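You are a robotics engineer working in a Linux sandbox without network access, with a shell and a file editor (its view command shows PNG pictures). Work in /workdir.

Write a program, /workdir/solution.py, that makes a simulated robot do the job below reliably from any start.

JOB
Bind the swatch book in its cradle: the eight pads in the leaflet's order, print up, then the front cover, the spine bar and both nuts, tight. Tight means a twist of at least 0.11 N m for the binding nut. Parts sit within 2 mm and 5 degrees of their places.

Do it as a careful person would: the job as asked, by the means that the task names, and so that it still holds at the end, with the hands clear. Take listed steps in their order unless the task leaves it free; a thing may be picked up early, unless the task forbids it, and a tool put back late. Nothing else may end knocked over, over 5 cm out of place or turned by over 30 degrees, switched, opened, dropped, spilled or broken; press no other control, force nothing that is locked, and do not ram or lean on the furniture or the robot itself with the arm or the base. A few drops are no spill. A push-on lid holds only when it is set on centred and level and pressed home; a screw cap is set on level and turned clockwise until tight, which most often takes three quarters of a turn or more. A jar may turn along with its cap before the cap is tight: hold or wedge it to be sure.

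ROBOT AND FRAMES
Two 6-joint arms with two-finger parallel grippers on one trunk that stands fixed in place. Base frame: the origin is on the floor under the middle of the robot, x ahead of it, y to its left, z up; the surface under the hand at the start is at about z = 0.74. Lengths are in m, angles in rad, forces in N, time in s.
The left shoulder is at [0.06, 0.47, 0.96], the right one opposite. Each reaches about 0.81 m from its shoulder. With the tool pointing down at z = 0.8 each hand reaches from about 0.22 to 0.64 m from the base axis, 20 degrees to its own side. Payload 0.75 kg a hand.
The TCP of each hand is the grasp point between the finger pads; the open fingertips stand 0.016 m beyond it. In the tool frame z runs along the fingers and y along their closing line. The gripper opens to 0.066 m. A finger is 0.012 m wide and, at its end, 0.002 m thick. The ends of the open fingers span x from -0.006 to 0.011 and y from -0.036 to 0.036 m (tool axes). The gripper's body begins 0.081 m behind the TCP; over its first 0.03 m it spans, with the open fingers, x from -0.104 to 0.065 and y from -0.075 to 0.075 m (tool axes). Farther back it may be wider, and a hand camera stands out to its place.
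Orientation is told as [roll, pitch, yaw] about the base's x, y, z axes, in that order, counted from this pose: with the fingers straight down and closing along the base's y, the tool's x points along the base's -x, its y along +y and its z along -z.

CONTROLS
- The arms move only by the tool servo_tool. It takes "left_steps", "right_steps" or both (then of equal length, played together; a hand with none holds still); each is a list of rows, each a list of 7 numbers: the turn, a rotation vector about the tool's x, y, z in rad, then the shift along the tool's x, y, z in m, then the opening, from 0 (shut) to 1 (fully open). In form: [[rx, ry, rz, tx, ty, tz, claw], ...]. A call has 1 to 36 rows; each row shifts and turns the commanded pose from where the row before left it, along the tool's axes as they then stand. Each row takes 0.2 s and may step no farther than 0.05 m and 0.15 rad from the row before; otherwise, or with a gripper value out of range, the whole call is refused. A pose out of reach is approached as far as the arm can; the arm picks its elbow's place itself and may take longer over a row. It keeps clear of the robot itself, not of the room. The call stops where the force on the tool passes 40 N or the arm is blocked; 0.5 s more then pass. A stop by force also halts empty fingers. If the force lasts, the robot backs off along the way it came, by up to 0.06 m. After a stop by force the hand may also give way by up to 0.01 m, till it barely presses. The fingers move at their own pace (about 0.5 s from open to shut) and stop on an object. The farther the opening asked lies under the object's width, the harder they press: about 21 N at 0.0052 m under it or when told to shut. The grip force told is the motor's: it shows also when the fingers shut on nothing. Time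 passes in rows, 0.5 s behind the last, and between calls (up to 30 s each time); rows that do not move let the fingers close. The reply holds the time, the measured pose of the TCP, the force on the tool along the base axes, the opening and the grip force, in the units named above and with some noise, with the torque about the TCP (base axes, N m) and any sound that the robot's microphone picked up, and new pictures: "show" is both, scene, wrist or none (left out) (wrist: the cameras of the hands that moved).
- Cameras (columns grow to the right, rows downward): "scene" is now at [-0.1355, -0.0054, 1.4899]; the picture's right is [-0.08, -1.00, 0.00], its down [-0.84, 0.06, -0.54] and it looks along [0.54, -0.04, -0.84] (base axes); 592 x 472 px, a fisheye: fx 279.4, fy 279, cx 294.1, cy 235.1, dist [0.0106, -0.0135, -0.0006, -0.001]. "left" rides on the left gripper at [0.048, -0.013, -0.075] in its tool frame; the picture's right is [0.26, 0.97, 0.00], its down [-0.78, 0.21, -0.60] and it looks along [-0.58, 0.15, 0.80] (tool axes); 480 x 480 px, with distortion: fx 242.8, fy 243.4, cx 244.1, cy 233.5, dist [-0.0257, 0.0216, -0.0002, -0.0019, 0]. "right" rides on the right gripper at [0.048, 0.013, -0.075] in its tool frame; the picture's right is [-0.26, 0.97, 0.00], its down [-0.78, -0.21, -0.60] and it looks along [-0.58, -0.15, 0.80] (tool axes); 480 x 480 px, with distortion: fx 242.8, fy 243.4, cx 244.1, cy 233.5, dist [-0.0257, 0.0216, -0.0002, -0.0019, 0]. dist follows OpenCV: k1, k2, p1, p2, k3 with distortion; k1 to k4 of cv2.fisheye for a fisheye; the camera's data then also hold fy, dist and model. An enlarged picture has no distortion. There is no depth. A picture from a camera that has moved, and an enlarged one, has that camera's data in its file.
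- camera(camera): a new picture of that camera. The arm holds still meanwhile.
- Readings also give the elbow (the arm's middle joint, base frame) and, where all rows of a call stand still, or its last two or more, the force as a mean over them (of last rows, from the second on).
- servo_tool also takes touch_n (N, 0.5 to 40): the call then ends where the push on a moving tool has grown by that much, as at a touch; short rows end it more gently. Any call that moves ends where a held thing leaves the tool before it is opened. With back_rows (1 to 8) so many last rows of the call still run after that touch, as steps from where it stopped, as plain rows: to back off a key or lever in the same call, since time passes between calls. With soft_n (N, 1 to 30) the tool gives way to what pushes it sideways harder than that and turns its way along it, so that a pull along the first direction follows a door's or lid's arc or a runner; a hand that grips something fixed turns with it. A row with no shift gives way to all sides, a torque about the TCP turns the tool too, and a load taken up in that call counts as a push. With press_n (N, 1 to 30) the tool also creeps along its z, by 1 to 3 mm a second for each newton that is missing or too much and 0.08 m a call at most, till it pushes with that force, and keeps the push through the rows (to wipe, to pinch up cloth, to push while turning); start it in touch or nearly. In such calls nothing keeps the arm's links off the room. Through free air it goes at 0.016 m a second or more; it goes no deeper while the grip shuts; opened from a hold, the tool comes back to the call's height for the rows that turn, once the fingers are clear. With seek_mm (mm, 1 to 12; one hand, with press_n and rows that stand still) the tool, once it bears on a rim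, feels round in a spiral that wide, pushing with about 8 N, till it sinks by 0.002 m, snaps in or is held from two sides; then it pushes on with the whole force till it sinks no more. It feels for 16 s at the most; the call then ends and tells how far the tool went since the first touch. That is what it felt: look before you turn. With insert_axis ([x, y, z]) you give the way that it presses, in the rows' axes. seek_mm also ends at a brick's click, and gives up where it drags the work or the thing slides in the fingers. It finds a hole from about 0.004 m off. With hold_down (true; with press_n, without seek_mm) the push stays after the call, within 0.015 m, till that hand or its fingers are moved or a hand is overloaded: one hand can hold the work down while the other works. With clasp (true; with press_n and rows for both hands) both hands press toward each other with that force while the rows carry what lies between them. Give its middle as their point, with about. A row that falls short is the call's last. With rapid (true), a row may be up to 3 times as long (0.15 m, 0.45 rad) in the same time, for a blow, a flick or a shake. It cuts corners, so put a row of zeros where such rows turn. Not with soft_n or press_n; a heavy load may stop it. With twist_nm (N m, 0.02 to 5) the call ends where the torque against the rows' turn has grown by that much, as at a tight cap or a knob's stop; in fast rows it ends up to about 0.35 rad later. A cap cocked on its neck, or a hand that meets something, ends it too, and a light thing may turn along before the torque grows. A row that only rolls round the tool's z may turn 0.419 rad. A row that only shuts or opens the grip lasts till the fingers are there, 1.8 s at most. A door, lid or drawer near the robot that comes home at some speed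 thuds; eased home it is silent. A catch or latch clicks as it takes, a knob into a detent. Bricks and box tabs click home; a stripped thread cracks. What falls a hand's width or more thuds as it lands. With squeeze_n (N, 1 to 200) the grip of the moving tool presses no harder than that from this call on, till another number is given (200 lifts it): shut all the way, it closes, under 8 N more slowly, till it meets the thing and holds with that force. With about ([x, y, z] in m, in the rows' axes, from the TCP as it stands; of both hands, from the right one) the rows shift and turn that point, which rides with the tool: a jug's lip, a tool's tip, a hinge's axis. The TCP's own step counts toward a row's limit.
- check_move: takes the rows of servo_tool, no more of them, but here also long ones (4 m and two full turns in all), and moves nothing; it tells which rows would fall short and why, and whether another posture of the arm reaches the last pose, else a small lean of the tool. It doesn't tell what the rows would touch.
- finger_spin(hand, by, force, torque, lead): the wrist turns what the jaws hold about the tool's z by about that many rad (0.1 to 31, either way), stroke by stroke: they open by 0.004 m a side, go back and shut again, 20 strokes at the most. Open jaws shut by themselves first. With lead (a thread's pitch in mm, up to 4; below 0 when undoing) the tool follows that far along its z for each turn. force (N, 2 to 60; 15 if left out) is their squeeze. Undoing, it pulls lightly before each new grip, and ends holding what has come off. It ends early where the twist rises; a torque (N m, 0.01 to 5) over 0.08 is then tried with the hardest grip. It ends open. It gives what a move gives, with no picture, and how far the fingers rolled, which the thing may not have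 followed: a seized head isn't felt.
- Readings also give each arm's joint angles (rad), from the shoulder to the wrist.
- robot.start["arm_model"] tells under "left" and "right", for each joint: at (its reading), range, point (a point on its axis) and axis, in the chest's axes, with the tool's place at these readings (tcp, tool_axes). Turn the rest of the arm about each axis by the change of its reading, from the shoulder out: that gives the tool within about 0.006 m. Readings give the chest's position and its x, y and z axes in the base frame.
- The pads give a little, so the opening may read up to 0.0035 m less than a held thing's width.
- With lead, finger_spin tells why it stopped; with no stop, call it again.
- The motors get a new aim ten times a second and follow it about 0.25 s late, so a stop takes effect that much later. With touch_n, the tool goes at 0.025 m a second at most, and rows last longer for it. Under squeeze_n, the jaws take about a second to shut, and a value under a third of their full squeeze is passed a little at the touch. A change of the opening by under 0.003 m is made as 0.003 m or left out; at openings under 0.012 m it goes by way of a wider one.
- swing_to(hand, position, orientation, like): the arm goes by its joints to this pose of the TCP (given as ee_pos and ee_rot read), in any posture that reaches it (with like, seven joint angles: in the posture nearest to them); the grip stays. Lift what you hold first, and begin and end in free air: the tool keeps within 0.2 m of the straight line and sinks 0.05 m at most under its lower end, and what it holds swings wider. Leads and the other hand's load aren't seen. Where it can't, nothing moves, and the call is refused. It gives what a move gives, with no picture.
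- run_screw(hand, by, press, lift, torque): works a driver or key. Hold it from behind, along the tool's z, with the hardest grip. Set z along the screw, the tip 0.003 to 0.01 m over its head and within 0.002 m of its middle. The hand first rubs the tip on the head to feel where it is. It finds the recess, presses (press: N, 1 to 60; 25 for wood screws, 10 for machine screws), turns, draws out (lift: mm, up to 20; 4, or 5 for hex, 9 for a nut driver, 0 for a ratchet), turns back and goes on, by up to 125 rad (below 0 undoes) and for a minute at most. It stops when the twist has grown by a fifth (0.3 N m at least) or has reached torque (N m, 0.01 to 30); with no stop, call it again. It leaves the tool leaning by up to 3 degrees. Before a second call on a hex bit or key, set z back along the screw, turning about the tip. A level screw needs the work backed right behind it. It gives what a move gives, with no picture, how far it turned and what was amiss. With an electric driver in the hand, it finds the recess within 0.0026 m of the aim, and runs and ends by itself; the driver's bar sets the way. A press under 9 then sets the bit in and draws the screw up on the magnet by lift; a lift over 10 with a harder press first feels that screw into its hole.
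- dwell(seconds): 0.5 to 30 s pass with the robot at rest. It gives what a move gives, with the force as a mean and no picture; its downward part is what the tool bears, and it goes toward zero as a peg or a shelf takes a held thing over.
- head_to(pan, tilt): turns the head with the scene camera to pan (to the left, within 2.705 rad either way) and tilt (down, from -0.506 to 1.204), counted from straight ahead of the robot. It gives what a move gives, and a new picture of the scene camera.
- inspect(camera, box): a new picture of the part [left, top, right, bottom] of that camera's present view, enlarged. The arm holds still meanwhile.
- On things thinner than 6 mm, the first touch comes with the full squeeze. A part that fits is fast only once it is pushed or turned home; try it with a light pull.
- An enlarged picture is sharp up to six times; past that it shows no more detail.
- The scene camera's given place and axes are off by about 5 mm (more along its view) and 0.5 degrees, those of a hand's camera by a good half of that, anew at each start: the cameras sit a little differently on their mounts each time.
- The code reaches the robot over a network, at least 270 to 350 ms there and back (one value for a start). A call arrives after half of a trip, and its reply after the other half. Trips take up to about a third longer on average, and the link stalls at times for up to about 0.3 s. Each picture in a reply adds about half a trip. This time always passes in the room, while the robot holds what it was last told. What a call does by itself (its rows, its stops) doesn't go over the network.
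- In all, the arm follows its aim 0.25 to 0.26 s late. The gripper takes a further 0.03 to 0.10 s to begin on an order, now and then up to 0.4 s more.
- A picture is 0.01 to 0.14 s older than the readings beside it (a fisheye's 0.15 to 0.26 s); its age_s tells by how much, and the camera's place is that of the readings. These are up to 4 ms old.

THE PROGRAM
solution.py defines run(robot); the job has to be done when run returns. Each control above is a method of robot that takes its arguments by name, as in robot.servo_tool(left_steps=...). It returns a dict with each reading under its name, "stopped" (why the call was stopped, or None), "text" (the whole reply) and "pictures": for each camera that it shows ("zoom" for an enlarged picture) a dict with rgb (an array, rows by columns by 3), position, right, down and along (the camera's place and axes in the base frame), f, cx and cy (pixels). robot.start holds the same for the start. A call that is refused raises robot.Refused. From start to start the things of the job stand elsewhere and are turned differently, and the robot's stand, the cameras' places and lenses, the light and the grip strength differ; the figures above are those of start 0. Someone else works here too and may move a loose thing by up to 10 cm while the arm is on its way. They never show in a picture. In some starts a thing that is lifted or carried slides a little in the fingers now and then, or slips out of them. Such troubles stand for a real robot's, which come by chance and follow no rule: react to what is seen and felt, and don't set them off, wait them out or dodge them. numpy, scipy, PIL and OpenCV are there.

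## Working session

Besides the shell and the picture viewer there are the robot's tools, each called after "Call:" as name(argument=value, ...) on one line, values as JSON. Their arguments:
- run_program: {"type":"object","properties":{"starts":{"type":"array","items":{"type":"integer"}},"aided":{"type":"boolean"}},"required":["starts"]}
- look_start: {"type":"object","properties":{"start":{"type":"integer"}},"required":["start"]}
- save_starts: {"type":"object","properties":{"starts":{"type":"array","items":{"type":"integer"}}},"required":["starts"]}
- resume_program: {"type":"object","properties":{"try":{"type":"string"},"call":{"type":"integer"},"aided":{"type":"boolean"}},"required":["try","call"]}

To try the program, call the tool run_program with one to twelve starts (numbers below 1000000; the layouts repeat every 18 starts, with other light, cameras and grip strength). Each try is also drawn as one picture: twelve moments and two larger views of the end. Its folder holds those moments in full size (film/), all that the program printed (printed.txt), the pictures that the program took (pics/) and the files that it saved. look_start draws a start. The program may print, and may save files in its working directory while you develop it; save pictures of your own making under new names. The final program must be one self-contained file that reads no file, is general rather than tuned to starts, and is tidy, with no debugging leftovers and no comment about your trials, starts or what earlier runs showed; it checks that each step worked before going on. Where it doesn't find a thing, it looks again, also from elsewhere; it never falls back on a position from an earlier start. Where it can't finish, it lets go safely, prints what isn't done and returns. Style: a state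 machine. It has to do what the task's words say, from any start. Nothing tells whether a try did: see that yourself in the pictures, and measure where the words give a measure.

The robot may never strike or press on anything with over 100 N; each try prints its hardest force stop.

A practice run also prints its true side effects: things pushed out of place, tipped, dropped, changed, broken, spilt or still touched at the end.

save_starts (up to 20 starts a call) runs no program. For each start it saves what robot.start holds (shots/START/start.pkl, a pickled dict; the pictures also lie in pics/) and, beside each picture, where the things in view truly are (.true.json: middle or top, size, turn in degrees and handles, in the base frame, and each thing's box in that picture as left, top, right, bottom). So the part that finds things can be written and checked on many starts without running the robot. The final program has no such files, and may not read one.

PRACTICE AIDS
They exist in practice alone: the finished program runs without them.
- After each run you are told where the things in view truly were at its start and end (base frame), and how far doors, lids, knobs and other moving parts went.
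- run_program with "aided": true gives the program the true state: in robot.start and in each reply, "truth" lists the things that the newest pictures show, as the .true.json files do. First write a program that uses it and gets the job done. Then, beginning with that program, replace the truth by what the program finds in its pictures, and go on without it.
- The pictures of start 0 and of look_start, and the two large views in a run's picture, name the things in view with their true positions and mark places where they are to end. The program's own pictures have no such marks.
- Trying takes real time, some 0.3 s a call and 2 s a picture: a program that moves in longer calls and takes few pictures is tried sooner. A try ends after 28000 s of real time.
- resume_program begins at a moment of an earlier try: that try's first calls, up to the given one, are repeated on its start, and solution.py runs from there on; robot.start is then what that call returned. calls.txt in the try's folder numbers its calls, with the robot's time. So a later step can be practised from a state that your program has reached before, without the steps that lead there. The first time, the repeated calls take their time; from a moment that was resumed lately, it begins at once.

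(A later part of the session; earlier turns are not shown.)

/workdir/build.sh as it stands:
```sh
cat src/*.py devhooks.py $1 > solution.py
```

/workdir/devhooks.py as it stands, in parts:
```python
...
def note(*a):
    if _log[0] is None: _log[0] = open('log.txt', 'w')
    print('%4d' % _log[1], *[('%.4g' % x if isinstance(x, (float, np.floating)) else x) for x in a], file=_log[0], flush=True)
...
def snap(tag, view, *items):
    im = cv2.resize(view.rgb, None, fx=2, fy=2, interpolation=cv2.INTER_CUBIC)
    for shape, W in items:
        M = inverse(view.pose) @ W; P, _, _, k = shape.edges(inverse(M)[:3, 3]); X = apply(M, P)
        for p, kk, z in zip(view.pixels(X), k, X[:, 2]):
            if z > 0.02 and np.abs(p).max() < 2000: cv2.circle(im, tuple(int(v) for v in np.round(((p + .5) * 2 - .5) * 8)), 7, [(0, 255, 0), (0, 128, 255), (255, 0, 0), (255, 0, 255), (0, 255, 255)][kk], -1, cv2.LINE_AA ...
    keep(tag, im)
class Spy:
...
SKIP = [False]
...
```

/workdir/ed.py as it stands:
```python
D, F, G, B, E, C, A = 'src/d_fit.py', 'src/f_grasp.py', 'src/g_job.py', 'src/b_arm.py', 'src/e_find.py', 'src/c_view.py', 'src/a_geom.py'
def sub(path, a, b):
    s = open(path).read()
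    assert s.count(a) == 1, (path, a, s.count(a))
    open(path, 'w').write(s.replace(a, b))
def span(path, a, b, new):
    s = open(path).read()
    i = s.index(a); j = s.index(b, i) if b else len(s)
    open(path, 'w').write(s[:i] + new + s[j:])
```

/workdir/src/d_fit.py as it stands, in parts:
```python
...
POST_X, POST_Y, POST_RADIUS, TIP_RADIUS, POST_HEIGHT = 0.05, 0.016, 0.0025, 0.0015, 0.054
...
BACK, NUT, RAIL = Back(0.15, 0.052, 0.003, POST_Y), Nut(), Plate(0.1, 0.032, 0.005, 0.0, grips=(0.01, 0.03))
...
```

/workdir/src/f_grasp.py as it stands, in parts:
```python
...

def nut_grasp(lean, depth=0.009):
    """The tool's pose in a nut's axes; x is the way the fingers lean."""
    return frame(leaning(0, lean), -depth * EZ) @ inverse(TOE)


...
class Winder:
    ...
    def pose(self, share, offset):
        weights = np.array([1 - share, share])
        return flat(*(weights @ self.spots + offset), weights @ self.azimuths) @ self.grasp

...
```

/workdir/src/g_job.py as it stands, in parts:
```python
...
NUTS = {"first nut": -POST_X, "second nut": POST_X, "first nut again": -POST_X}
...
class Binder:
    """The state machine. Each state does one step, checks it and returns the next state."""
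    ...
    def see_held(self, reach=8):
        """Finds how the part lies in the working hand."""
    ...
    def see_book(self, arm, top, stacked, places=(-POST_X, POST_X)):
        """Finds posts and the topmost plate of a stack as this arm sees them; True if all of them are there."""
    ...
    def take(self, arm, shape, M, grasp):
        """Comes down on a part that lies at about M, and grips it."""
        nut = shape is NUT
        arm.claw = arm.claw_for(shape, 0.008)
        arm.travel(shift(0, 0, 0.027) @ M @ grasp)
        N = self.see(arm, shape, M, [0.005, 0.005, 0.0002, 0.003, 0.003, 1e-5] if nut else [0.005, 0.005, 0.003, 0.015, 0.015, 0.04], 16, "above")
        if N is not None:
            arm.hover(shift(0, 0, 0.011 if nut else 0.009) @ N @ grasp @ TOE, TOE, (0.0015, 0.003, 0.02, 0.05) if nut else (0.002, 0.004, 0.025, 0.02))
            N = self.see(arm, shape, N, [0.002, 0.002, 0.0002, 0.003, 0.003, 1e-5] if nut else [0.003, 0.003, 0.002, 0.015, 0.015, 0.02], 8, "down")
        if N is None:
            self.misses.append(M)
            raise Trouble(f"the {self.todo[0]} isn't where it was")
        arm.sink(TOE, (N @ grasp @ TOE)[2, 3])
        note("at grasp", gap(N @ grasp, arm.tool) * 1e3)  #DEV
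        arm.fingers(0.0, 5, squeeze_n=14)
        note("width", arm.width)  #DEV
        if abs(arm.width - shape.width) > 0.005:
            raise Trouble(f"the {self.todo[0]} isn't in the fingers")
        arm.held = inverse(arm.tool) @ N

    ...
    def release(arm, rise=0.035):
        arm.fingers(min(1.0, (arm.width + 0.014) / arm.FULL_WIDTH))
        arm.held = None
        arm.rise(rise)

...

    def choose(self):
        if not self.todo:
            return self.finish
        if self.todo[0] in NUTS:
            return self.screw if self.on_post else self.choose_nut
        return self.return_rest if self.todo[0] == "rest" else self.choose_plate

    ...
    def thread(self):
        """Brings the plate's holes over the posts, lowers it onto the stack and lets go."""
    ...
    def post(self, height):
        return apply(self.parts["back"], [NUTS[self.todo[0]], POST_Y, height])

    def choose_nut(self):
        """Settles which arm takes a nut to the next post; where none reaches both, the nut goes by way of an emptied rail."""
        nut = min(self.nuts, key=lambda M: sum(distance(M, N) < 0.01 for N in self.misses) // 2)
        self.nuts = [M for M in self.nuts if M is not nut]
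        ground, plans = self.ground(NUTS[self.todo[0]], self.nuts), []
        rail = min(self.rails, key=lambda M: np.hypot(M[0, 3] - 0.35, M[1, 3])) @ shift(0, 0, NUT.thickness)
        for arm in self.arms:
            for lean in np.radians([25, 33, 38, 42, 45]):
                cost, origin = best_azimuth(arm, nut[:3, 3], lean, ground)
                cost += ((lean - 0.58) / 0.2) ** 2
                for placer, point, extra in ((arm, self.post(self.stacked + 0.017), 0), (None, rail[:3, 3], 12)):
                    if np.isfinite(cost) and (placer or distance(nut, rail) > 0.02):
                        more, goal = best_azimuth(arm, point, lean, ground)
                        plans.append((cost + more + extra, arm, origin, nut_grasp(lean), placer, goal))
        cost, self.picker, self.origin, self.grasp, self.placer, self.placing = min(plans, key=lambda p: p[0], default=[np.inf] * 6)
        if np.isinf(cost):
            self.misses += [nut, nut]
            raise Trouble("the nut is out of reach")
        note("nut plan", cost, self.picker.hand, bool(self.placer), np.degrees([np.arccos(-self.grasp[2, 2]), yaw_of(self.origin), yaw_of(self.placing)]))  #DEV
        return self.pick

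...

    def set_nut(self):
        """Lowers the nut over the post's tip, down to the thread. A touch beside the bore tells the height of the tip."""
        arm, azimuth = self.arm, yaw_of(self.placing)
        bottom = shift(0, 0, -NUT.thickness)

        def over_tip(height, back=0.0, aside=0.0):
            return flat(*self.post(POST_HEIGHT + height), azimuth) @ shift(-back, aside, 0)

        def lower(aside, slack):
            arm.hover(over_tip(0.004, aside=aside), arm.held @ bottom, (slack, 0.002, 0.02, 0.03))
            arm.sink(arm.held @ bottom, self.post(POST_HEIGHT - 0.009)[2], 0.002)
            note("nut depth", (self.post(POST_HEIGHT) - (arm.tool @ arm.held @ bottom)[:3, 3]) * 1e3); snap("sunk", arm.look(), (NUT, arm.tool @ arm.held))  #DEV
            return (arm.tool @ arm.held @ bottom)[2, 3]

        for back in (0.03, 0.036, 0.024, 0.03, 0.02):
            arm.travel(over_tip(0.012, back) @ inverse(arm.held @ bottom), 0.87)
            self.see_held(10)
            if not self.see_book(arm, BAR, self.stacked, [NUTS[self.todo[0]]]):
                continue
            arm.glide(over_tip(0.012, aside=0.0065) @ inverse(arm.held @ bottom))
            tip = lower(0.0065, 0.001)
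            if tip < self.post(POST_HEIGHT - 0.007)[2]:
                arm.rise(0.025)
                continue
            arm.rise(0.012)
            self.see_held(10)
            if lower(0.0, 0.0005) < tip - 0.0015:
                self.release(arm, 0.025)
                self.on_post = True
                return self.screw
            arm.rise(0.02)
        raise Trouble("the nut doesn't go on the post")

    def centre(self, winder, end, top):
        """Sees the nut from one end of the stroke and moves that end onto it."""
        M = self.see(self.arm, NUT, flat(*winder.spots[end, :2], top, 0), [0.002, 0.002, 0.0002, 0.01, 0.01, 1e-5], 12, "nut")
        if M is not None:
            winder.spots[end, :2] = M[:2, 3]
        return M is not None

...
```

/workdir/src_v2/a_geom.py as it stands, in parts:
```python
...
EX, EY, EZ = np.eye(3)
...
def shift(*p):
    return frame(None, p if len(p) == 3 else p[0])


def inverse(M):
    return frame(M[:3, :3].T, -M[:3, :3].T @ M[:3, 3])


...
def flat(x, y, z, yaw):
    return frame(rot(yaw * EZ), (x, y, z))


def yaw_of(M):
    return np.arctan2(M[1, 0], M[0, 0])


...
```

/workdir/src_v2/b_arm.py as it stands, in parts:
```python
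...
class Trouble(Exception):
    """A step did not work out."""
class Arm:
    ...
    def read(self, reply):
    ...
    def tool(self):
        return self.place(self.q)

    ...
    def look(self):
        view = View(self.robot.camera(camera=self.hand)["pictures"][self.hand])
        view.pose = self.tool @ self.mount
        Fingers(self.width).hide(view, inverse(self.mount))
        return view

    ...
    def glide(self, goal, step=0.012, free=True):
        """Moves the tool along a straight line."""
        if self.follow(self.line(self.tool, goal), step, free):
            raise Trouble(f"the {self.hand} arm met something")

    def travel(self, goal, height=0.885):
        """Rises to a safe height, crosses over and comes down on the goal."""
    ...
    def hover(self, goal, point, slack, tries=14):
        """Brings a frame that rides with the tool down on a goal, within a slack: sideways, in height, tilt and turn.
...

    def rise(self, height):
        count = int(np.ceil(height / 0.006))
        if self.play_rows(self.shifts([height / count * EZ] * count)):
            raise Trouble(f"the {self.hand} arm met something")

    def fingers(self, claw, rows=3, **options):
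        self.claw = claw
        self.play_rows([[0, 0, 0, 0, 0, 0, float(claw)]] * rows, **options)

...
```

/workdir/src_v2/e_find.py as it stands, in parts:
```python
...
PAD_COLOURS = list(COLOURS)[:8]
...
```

```bash
cd /workdir && cat mont.py && d=runs/033_start22/dev && python3 mont.py tmp/m.jpg 3 640 $d/0369*book* $d/0378*sunk* $d/0390*sunk* $d/0394*book* $d/0406*sunk* $d/0428*sunk*
```

```text
import sys,cv2,numpy as np,os
def mont(files,out,cols=3,size=None,rot=False):
    ims=[]
    for f in files:
        im=cv2.imread(f) if isinstance(f,str) else f.copy()
        if rot: im=im[::-1,::-1].copy()
        if size: 
            s=size/max(im.shape[:2]); im=cv2.resize(im,None,fx=s,fy=s,interpolation=cv2.INTER_AREA if s<1 else cv2.INTER_CUBIC)
        if isinstance(f,str): cv2.putText(im,os.path.basename(f)[:-4],(3,14),0,0.5,(0,255,255),1)
        ims.append(im)
    H=max(i.shape[0] for i in ims); W=max(i.shape[1] for i in ims)
    rows=(len(ims)+cols-1)//cols
    M=np.zeros((rows*H,cols*W,3),np.uint8)
    for k,im in enumerate(ims):
        r,c=divmod(k,cols); M[r*H:r*H+im.shape[0],c*W:c*W+im.shape[1]]=im
    cv2.imwrite(out,M)
if __name__=='__main__':
    out,cols,size=sys.argv[1],int(sys.argv[2]),int(sys.argv[3])
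    mont(sys.argv[4:],out,cols,size or None)
```

View /workdir/tmp/m.jpg

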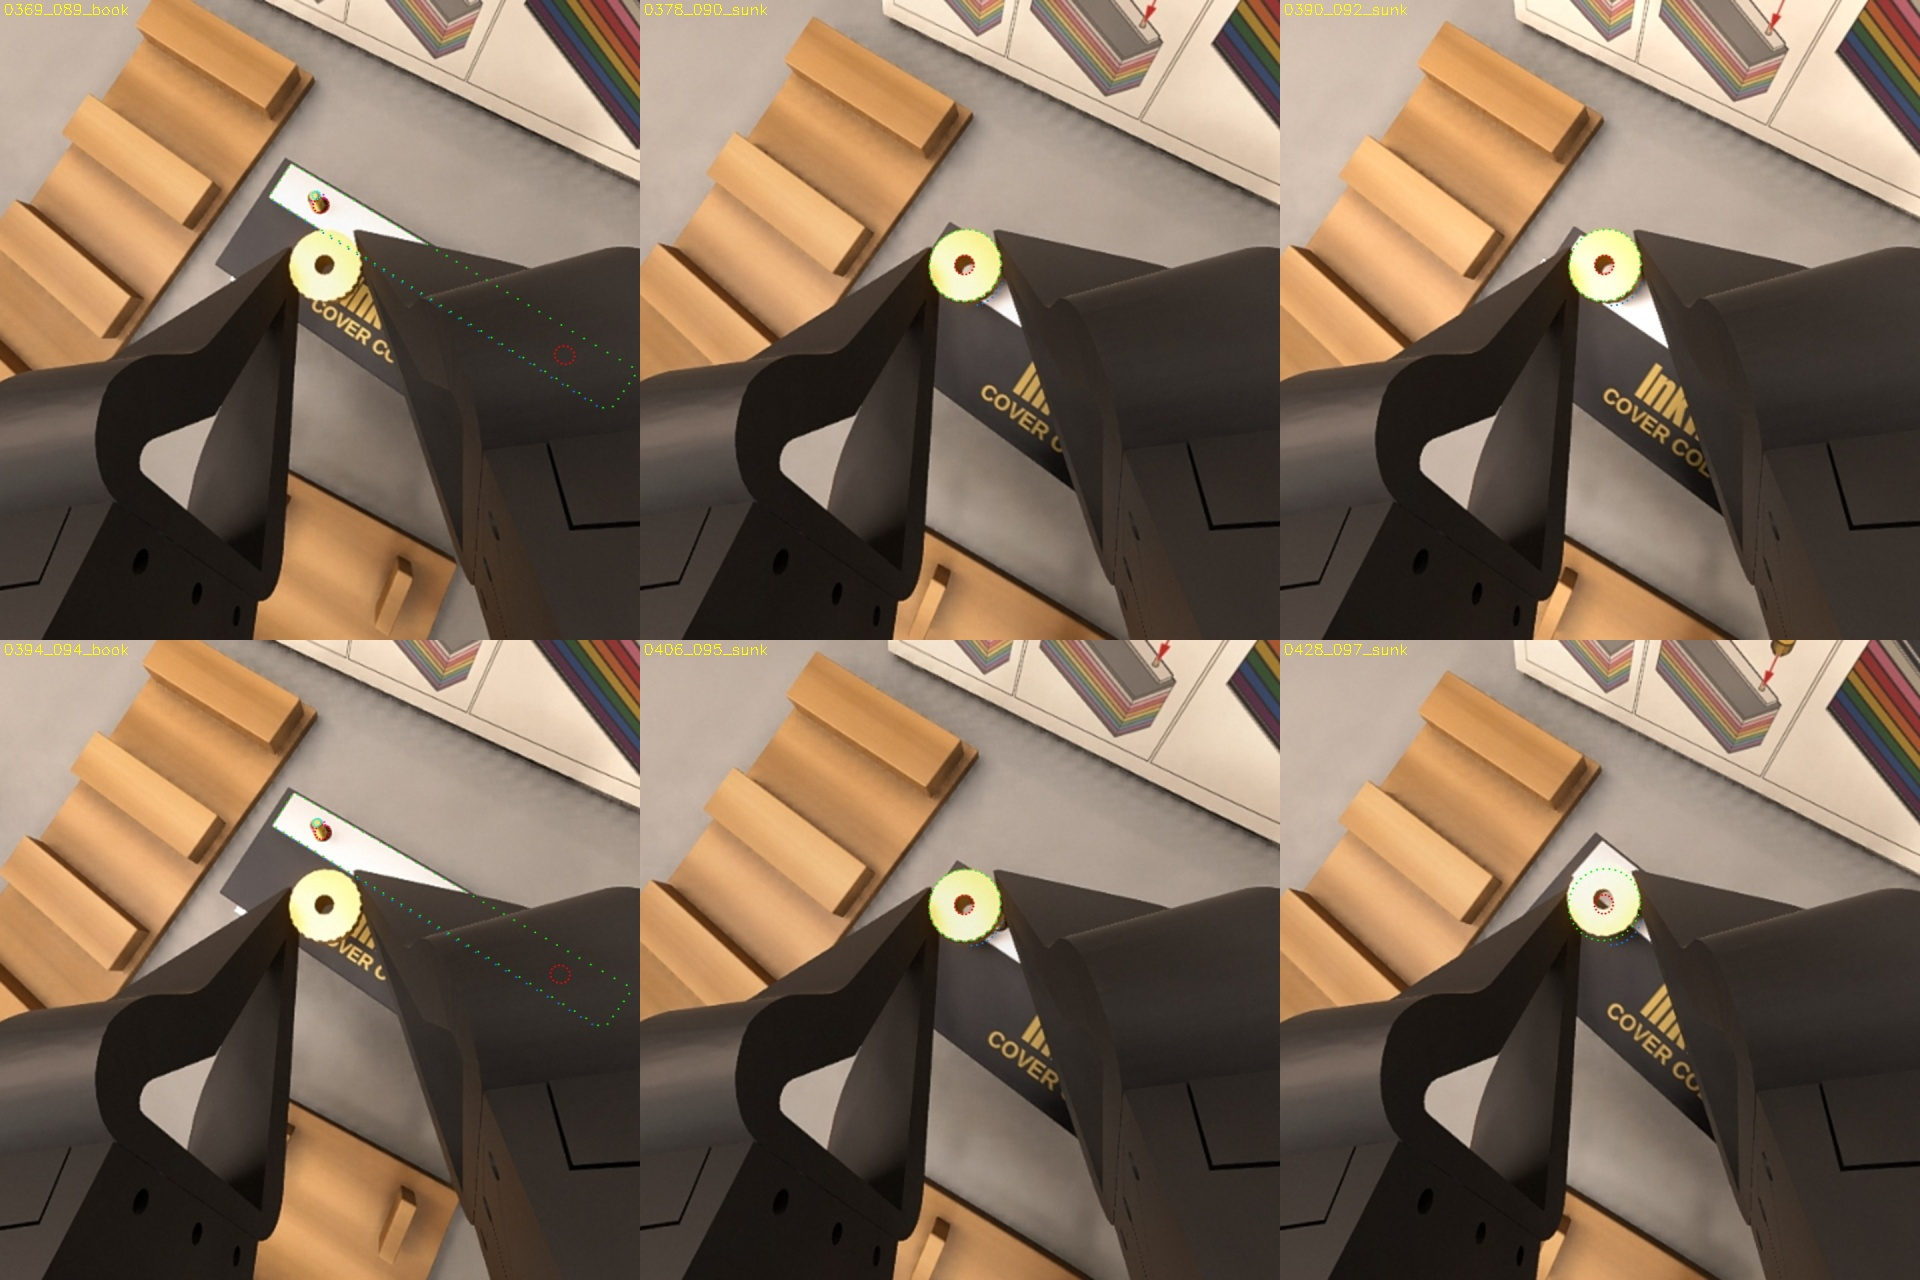

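```bash
cd /workdir && awk '$1>=454 && $1<=481' runs/033_start33/log.txt | cut -c1-80; echo; awk '$1>=462 && $1<=504' runs/033_start29/log.txt | cut -c1-120;  echo; awk '$1>=505 && $1<=524' runs/033_start21/log.txt | cut -c1-120
```

```text
 454 book right [-1.03  1.27  0.39  0.39 -1.44 11.11  0.41  0.07 -0.41  1.95 -3.
 456   hover [ 2.01 -3.21 -2.85  7.76  7.4  -8.05]
 457   hover [-1.89 -1.84 -1.77  5.65 10.04 -9.49]
 458   hover [ 0.03  0.41 -0.52  6.6   9.91 -6.02]
 459   sink [629.91   0.02 820.7 ] 0
 460   sink [629.59   0.15 818.38] 0
 461   sink [629.95   0.38 818.33] 1.949
 462   sink [630.5    0.69 818.46] 4.076
 463   sink [631.11   0.97 818.33] 5.947
 463 nut depth [ 4.02 -5.63  0.25]
 466 held right [-0.04 -0.06 -0.05 -0.51  1.4   0.  ] 0.8421 * None
 467   hover [-0.71  1.39 -8.57  5.74 11.88 -8.13]
 468   hover [-0.32 -1.68  0.12  4.29 12.59 -8.96]
 469   hover [-0.7   0.73  1.63  7.07  9.78 -7.68]
 470   hover [ 0.73  0.67  3.05 10.7   7.13 -7.81]
 471   hover [ 1.09  0.98  2.18  9.86  3.8  -8.12]
 472   hover [ 1.34  1.16  1.71 12.97  2.23 -7.39]
 473   hover [-2.25  1.32 -4.49  6.56 10.77 -4.18]
 474   hover [-0.14 -0.66 -1.04  4.39 12.67 -7.55]
 475   hover [-0.82  0.39 -0.71  3.79 12.52 -4.86]
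 476   hover [ 0.17  1.96  2.95  8.91  5.14 -3.09]
 477   hover [ 0.31  2.    2.84  7.89  5.21 -1.76]
 478   hover [-0.7   0.22 -1.01  8.14 11.88 -4.27]
 479   sink [635.99  -4.78 823.63] 2.033
 480   sink [636.32  -4.48 823.67] 4.077
 481   sink [637.34  -3.64 823.11] 5.521
 481 nut depth [-2.21 -1.02 -4.53]

 463   hover [ 0.09 -3.92 -5.18  1.14  6.67 -4.45]
 464   hover [-0.7   0.98 -1.13  1.04  9.93 -4.07]
 465   hover [-0.55  0.27  0.22  1.47  8.25 -3.49]
 466   sink [634.42 -10.14 825.91] 1.989
 467   sink [634.23 -10.55 823.52] 1.603
 468   sink [633.51 -10.85 819.52] 0
 469   sink [633.67 -10.91 817.57] 0.05331
 470   sink [634.17 -10.38 817.53] 2.014
 471   sink [634.52  -9.83 817.37] 3.849
 472   sink [635.09  -9.63 817.26] 5.736
 472 nut depth [ 2.87 -5.23  4.88]
 475 held right [ -0.63   0.     0.1    0.25 -11.5    0.  ] 0.8421 * None
 476   hover [ 1.47  1.32 -3.77 -2.1  -8.1   3.7 ]
 477   hover [-1.69 -1.88 -4.81 -0.05 -2.83  1.58]
 478   hover [ 0.29 -0.35  0.4   0.07 -1.74  0.78]
 479   sink [637.48 -14.68 823.82] 0.07619
 480   sink [637.17 -14.92 822.11] 0.3655
 481   sink [636.88 -15.12 820.52] 0.7755
 482   sink [636.32 -15.25 816.94] 0
 483   sink [636.83 -14.95 816.95] 2.005
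 484   sink [637.11 -15.07 816.94] 4.004
 485   sink [637.83 -14.49 816.73] 5.789
 485 nut depth [ 0.12 -0.37  5.41]
 489 held right [  0.15   0.08   0.08   0.61 -12.42   0.  ] 0.8421 * None
 490 book right [ 0.46  0.13  1.89  0.93  0.99 -1.11 -0.03  0.15  0.52  4.53  3.89 -1.84] 0.9231 [1.0] [1.0]
 492   hover [ 0.54 -5.38 -7.01 -0.36  6.04 -1.94]
 493   hover [-0.76  1.04  0.56 -1.28  3.73  2.92]
 494   hover [ 0.38 -0.42  0.34  0.26  3.8  -0.44]
 495   sink [632.97 -10.43 824.96] 0
 496   sink [633.24 -10.17 824.08] 1.112
 497   sink [633.15 -10.46 821.31] 0.3502
 498   sink [633.53 -10.1  820.19] 1.23
 499   sink [633.34 -10.53 818.21] 1.242
 500   sink [633.35 -10.54 817.11] 2.146
 501   sink [633.49 -10.47 817.02] 3.518
 502   sink [633.63 -10.34 817.07] 4.958
 503   sink [634.3  -10.09 817.16] 6.476
 503 nut depth [ 3.78 -5.23  6.87]

 505 book left [ 0.42  0.5   0.17 -0.89 -0.96 -0.99  0.06 -0.51 -0.12 -0.51 -1.9   5.55] 0.9851 [0.9] [0.9]
 507   hover [-2.44  3.34 -5.99 -2.65  5.6   1.03]
 508   hover [-0.4  -0.73  0.65 -0.55  3.21  1.27]
 509   sink [638.84 151.94 819.2 ] 0.5724
 510   sink [638.9  151.72 817.73] 1.102
 511   sink [639.04 151.63 817.54] 2.915
 512   sink [639.73 151.16 817.41] 4.783
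 513   sink [640.22 150.86 817.01] 6.382
 513 nut depth [-6.84 -3.8   0.27]
 516 held left [-0.08 -0.14  0.03 -0.12 -0.3  -0.  ] 0.9437  None
 517   hover [-0.01  2.93 -7.31 -3.75  0.39  3.1 ]
 518   hover [-0.28  0.   -1.55 -0.7   3.14  4.06]
 519   sink [633.14 147.29 818.28] 0
 520   sink [633.71 146.87 818.23] 1.957
 521   sink [633.55 146.85 816.77] 2.49
 522   sink [634.44 146.76 816.99] 4.713
 523   sink [635.18 146.48 817.04] 6.766
 523 nut depth [-1.81  0.58  0.24]
```

```bash
cd /workdir && python3 mont.py tmp/m.jpg 3 640 $(ls runs/033_start33/dev/*sunk* | head -2) $(ls runs/033_start29/dev/*sunk* | head -2) $(ls runs/033_start21/dev/*sunk* | head -2)
```

```text
(no output)
```

View /workdir/tmp/m.jpg

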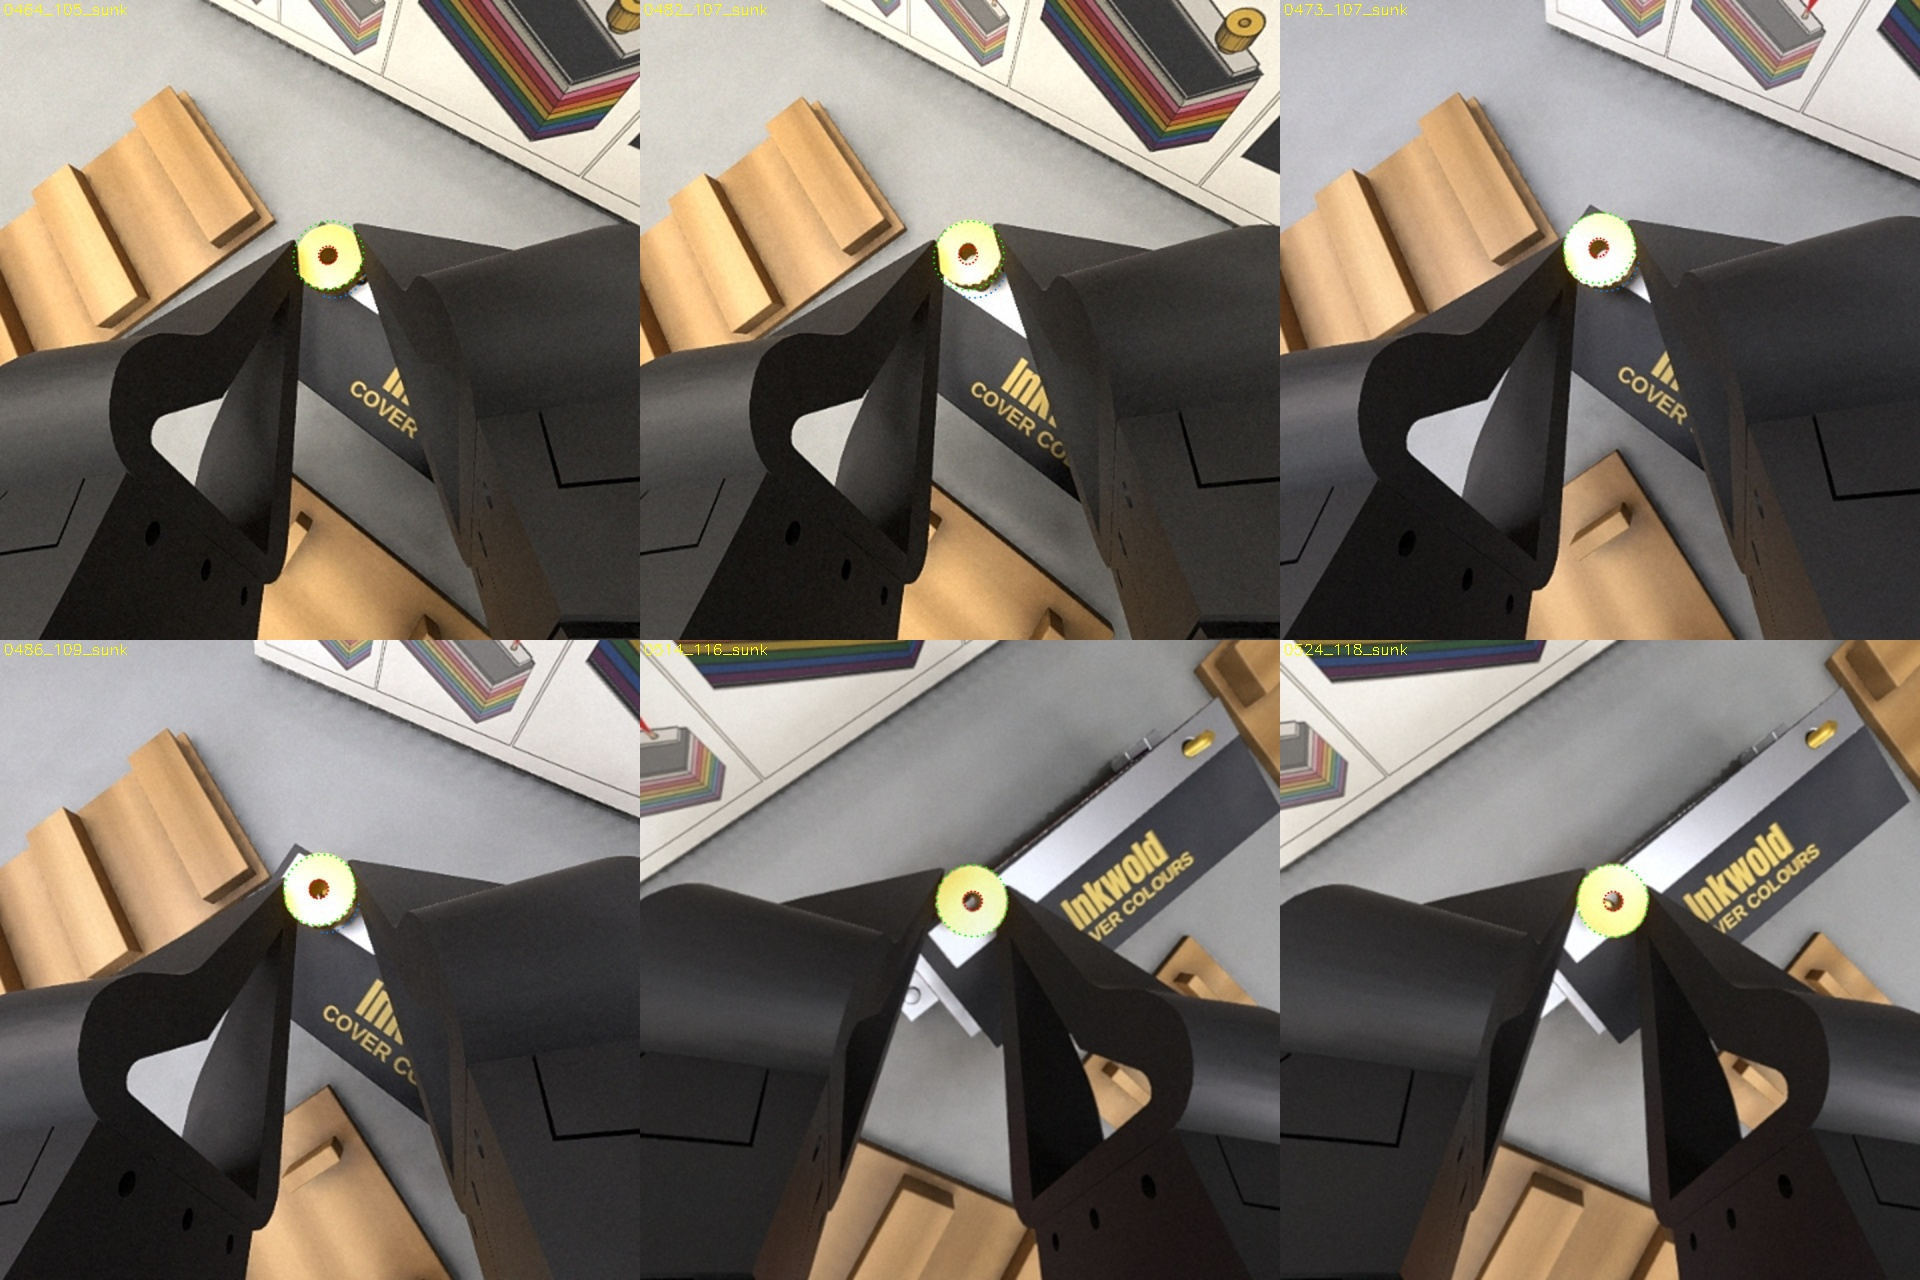

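```bash
cd /workdir && grep -l "seek_mm" *.py src_v1/*.py; grep -n "seek_mm\|press_n" e*.py | cut -c1-220; grep -l -i "seek\|first touch" runs/*/printed.txt runs/*/log.txt 2>/dev/null | head; grep -h -i "seek" runs/0*/calls.txt | cut -c1-250 | head
```

```text
(no output)
```

```bash
cd /workdir && for s in 18 19 20 21 22 23 24 25 26 28 29 33; do echo "=== $s"; awk '/== choose_nut/{exit} 1' runs/033_start$s/log.txt | grep -E "TROUBLE|STOPPED|SOUND|slid|rail |moved|draw_rest|return_rest" | cut -c1-200; done; for s in 24 26; do awk '/== choose_nut/{f=1} f' runs/033_start$s/log.txt | grep -E "TROUBLE|STOPPED|SOUND" | cut -c1-150; done
```

```text
=== 18
  49 moved [] {}
 235 TROUBLE the orange has left its place in the fingers
=== 19
  51 moved [] {}
=== 20
  48 moved [] {}
=== 21
  47 moved [] {}
 210 == draw_rest ['red'] t=454 real=592
 219 rail True 0.0318
 220 slid [-59.63  -6.66  -0.  ] [  0.58 -58.52   0.75   1.44  -0.46  -1.4 ] [-58.23  -5.87   0.  ] [ 6.6  2.1 -5.6]
 271 == return_rest ['rest'] t=591 real=775
 278 rail True 0.0318
 279 slid [59.63  6.66  0.  ] [  4.86  57.2    2.31  10.48   4.12 -16.85] [56.22 11.83  0.  ] [-6.5 -3.   3.4]
 411 TROUBLE the bar doesn't go on the posts
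=== 22
  47 moved [] {'back': [4.9, -0.3, 6.1]}
=== 23
  52 moved [] {'back': [-4.8, 0.3, -1.7]}
=== 24
  47 moved [] {}
  60 STOPPED servo_tool stopped in row 6 (right hand): the held thing left the tool; the commanded pose is now the measured one
  60 TROUBLE the right arm met something
=== 25
  51 moved [] {}
=== 26
  51 moved [] {}
 201 STOPPED servo_tool stopped in row 6 (left hand): the held thing left the tool; the commanded pose is now the measured one
 201 TROUBLE the left arm met something
 209 STOPPED servo_tool stopped in row 1 (left hand): the force on the tool passed its limit at 42 N (the readings are from after the stop); the commanded pose is now the measured one
=== 28
  49 moved [] {}
=== 29
  49 moved [] {}
 124 == draw_rest ['green'] t=306 real=381
 131 rail True 0.0318
 132 slid [-100.57   44.55   -0.  ] [  3.6  108.57   3.79  -6.46   5.51   6.02] [-101.43   39.08   -0.  ] [ 8.2 -3.2 -4.6]
 178 == return_rest ['rest'] t=427 real=546
 186 rail True 0.0318
 187 slid [100.57 -44.55   0.  ] [   1.29 -111.19   -2.28   -2.3    -5.84    8.69] [101.59 -45.25   0.  ] [-11.1   4.    1.1]
 266 == draw_rest ['red'] t=617 real=785
 272 rail True 0.0318
 273 slid [-59.43  -8.24  -0.  ] [  0.5  -59.43   0.62  -2.86   1.65  -1.43] [-59.01  -7.1    0.  ] [ 6.5  1.2 -7.3]
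 307 == return_rest ['rest'] t=708 real=908
 314 rail True 0.0319
 315 slid [59.43  8.24  0.  ] [-0.2  58.09  1.45  7.53 -1.98 -0.01] [57.52  8.22 -0.  ] [-8.4  0.2  4.3]
=== 33
  47 moved [] {'back': [5.0, 0.2, 8.1]}
 134 == draw_rest ['green'] t=304 real=396
 142 rail True 0.0319
 143 slid [-94.53  32.62  -0.  ] [ 4.74 98.06  3.   -7.21  3.96 15.97] [-94.52  26.7    0.  ] [ 7.9 -3.1 -5.4]
 190 == return_rest ['rest'] t=433 real=562
 197 rail True 0.0319
 198 slid [ 94.53 -32.62   0.  ] [  5.58 -94.8    2.96 -12.52  -0.16  15.78] [ 87.27 -37.55  -0.  ] [-9.5  3.7  5. ]
 397 TROUBLE the first nut isn't where it was
 452 TROUBLE the nut doesn't go on the post
 455 STOPPED servo_tool stopped in row 10 (right hand): the held thing left the tool; the commanded pose is now the measured one
 455 TROUBLE the right arm met something
 488 TROUBLE the nut doesn't go on the post
 516 TROUBLE the first nut has left its place in the fingers
 518 STOPPED servo_tool stopped in row 1 (right hand): the held thing left the tool; the commanded pose is now the measured one
 518 TROUBLE the right arm met something
 527 TROUBLE the first nut isn't where it was
```

```bash
cd /workdir && python3 - <<'EOF'
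from ed import *
sub(B, '''    def rise(self, height):''', '''    def press(self, force, rows, **options):
        """Pushes straight down with a force; gives the robot's reply."""
        down = self.tool[:3, :3].T @ -EZ
        reply = self.robot.servo_tool(**{self.hand + "_steps": [[0, 0, 0, 0, 0, 0, float(self.claw)]] * rows},
                                      press_n=force, insert_axis=down.tolist(), **options)
        before = self.chain.pose(self.q)
        self.read(reply)
        self.command = shift((self.chain.pose(self.q) - before)[:3, 3]) @ self.command
        note("press", reply["stopped"], [l for l in reply["text"].splitlines() if not l.startswith(("left_", "right_", "chest", "head", "time"))], self.force)  #DEV
        return reply

    def rise(self, height):''')
sub(G, "arm.fingers(0.0, 5, squeeze_n=14)\n        note(\"width\"", "arm.fingers(0.0, 5, squeeze_n=200 if nut else 14)\n        note(\"width\"")
sub(G, "self.post(self.stacked + 0.017)", "self.post(POST_HEIGHT + 0.009)")
sub(F, "def nut_grasp(lean, depth=0.009)", "def nut_grasp(lean, depth=0.01)")
span(G, "    def set_nut(self):", "    def centre(self", '''    def set_nut(self):
        """Lowers the nut over the post's tip, down to the thread."""
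        arm, azimuth = self.arm, yaw_of(self.placing)
        bottom = shift(0, 0, -NUT.thickness)

        def over_tip(height, back=0.0):
            return flat(*self.post(POST_HEIGHT + height), azimuth) @ shift(-back, 0, 0)

        for back in (0.03, 0.036, 0.024, 0.03, 0.02):
            arm.travel(over_tip(0.014, back) @ inverse(arm.held @ bottom), 0.87)
            self.see_held(10)
            if not self.see_book(arm, self.top, self.stacked, [NUTS[self.todo[0]]]):
                continue
            arm.glide(over_tip(0.014) @ inverse(arm.held @ bottom))
            arm.hover(over_tip(0.009), arm.held @ bottom, (0.001, 0.003, 0.02, 0.05), 6)
            note("nut before", (self.post(POST_HEIGHT) - (arm.tool @ arm.held @ bottom)[:3, 3]) * 1e3, (arm.q - arm.aim) * 1e3)  #DEV
            arm.press(6, 5, seek_mm=4)
            note("nut depth", (self.post(POST_HEIGHT) - (arm.tool @ arm.held @ bottom)[:3, 3]) * 1e3, (arm.q - arm.aim) * 1e3); snap("sunk", arm.look(), (NUT, arm.tool @ arm.held))  #DEV
            self.release(arm, 0.03)
            note("risen", (arm.q - arm.aim) * 1e3, arm.sag * 1e3, arm.play * 1e3); snap("left", arm.look())  #DEV
            self.on_post = True
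            return self.screw
        raise Trouble("the nut doesn't go on the post")

''')
sub(G, '''    def choose(self):
''', '''    def choose(self):
        if SHORT[0]: shorten(self)  #DEV
''')
EOF
cat >> devhooks.py <<'EOF'
SHORT = [False]
def shorten(b):
    for n in [t for t in b.todo if t in PAD_COLOURS]:
        b.todo.remove(n); b.rails.append(b.parts.pop(n) @ shift(0, 0, 0.0)); b.rails[-1][3, 3] = 1
        if abs(b.rails[-1][1, 3]) < 0.22 and b.rails[-1][0, 3] < 0.45: b.rails.pop()
EOF
cat > m3.py <<'EOF'

def run(robot):
    SKIP[0] = SHORT[0] = True
    Binder(Spy(robot)).run()
EOF
sh build.sh m3.py && python3 -c "import solution"
```

```text
(no output)
```

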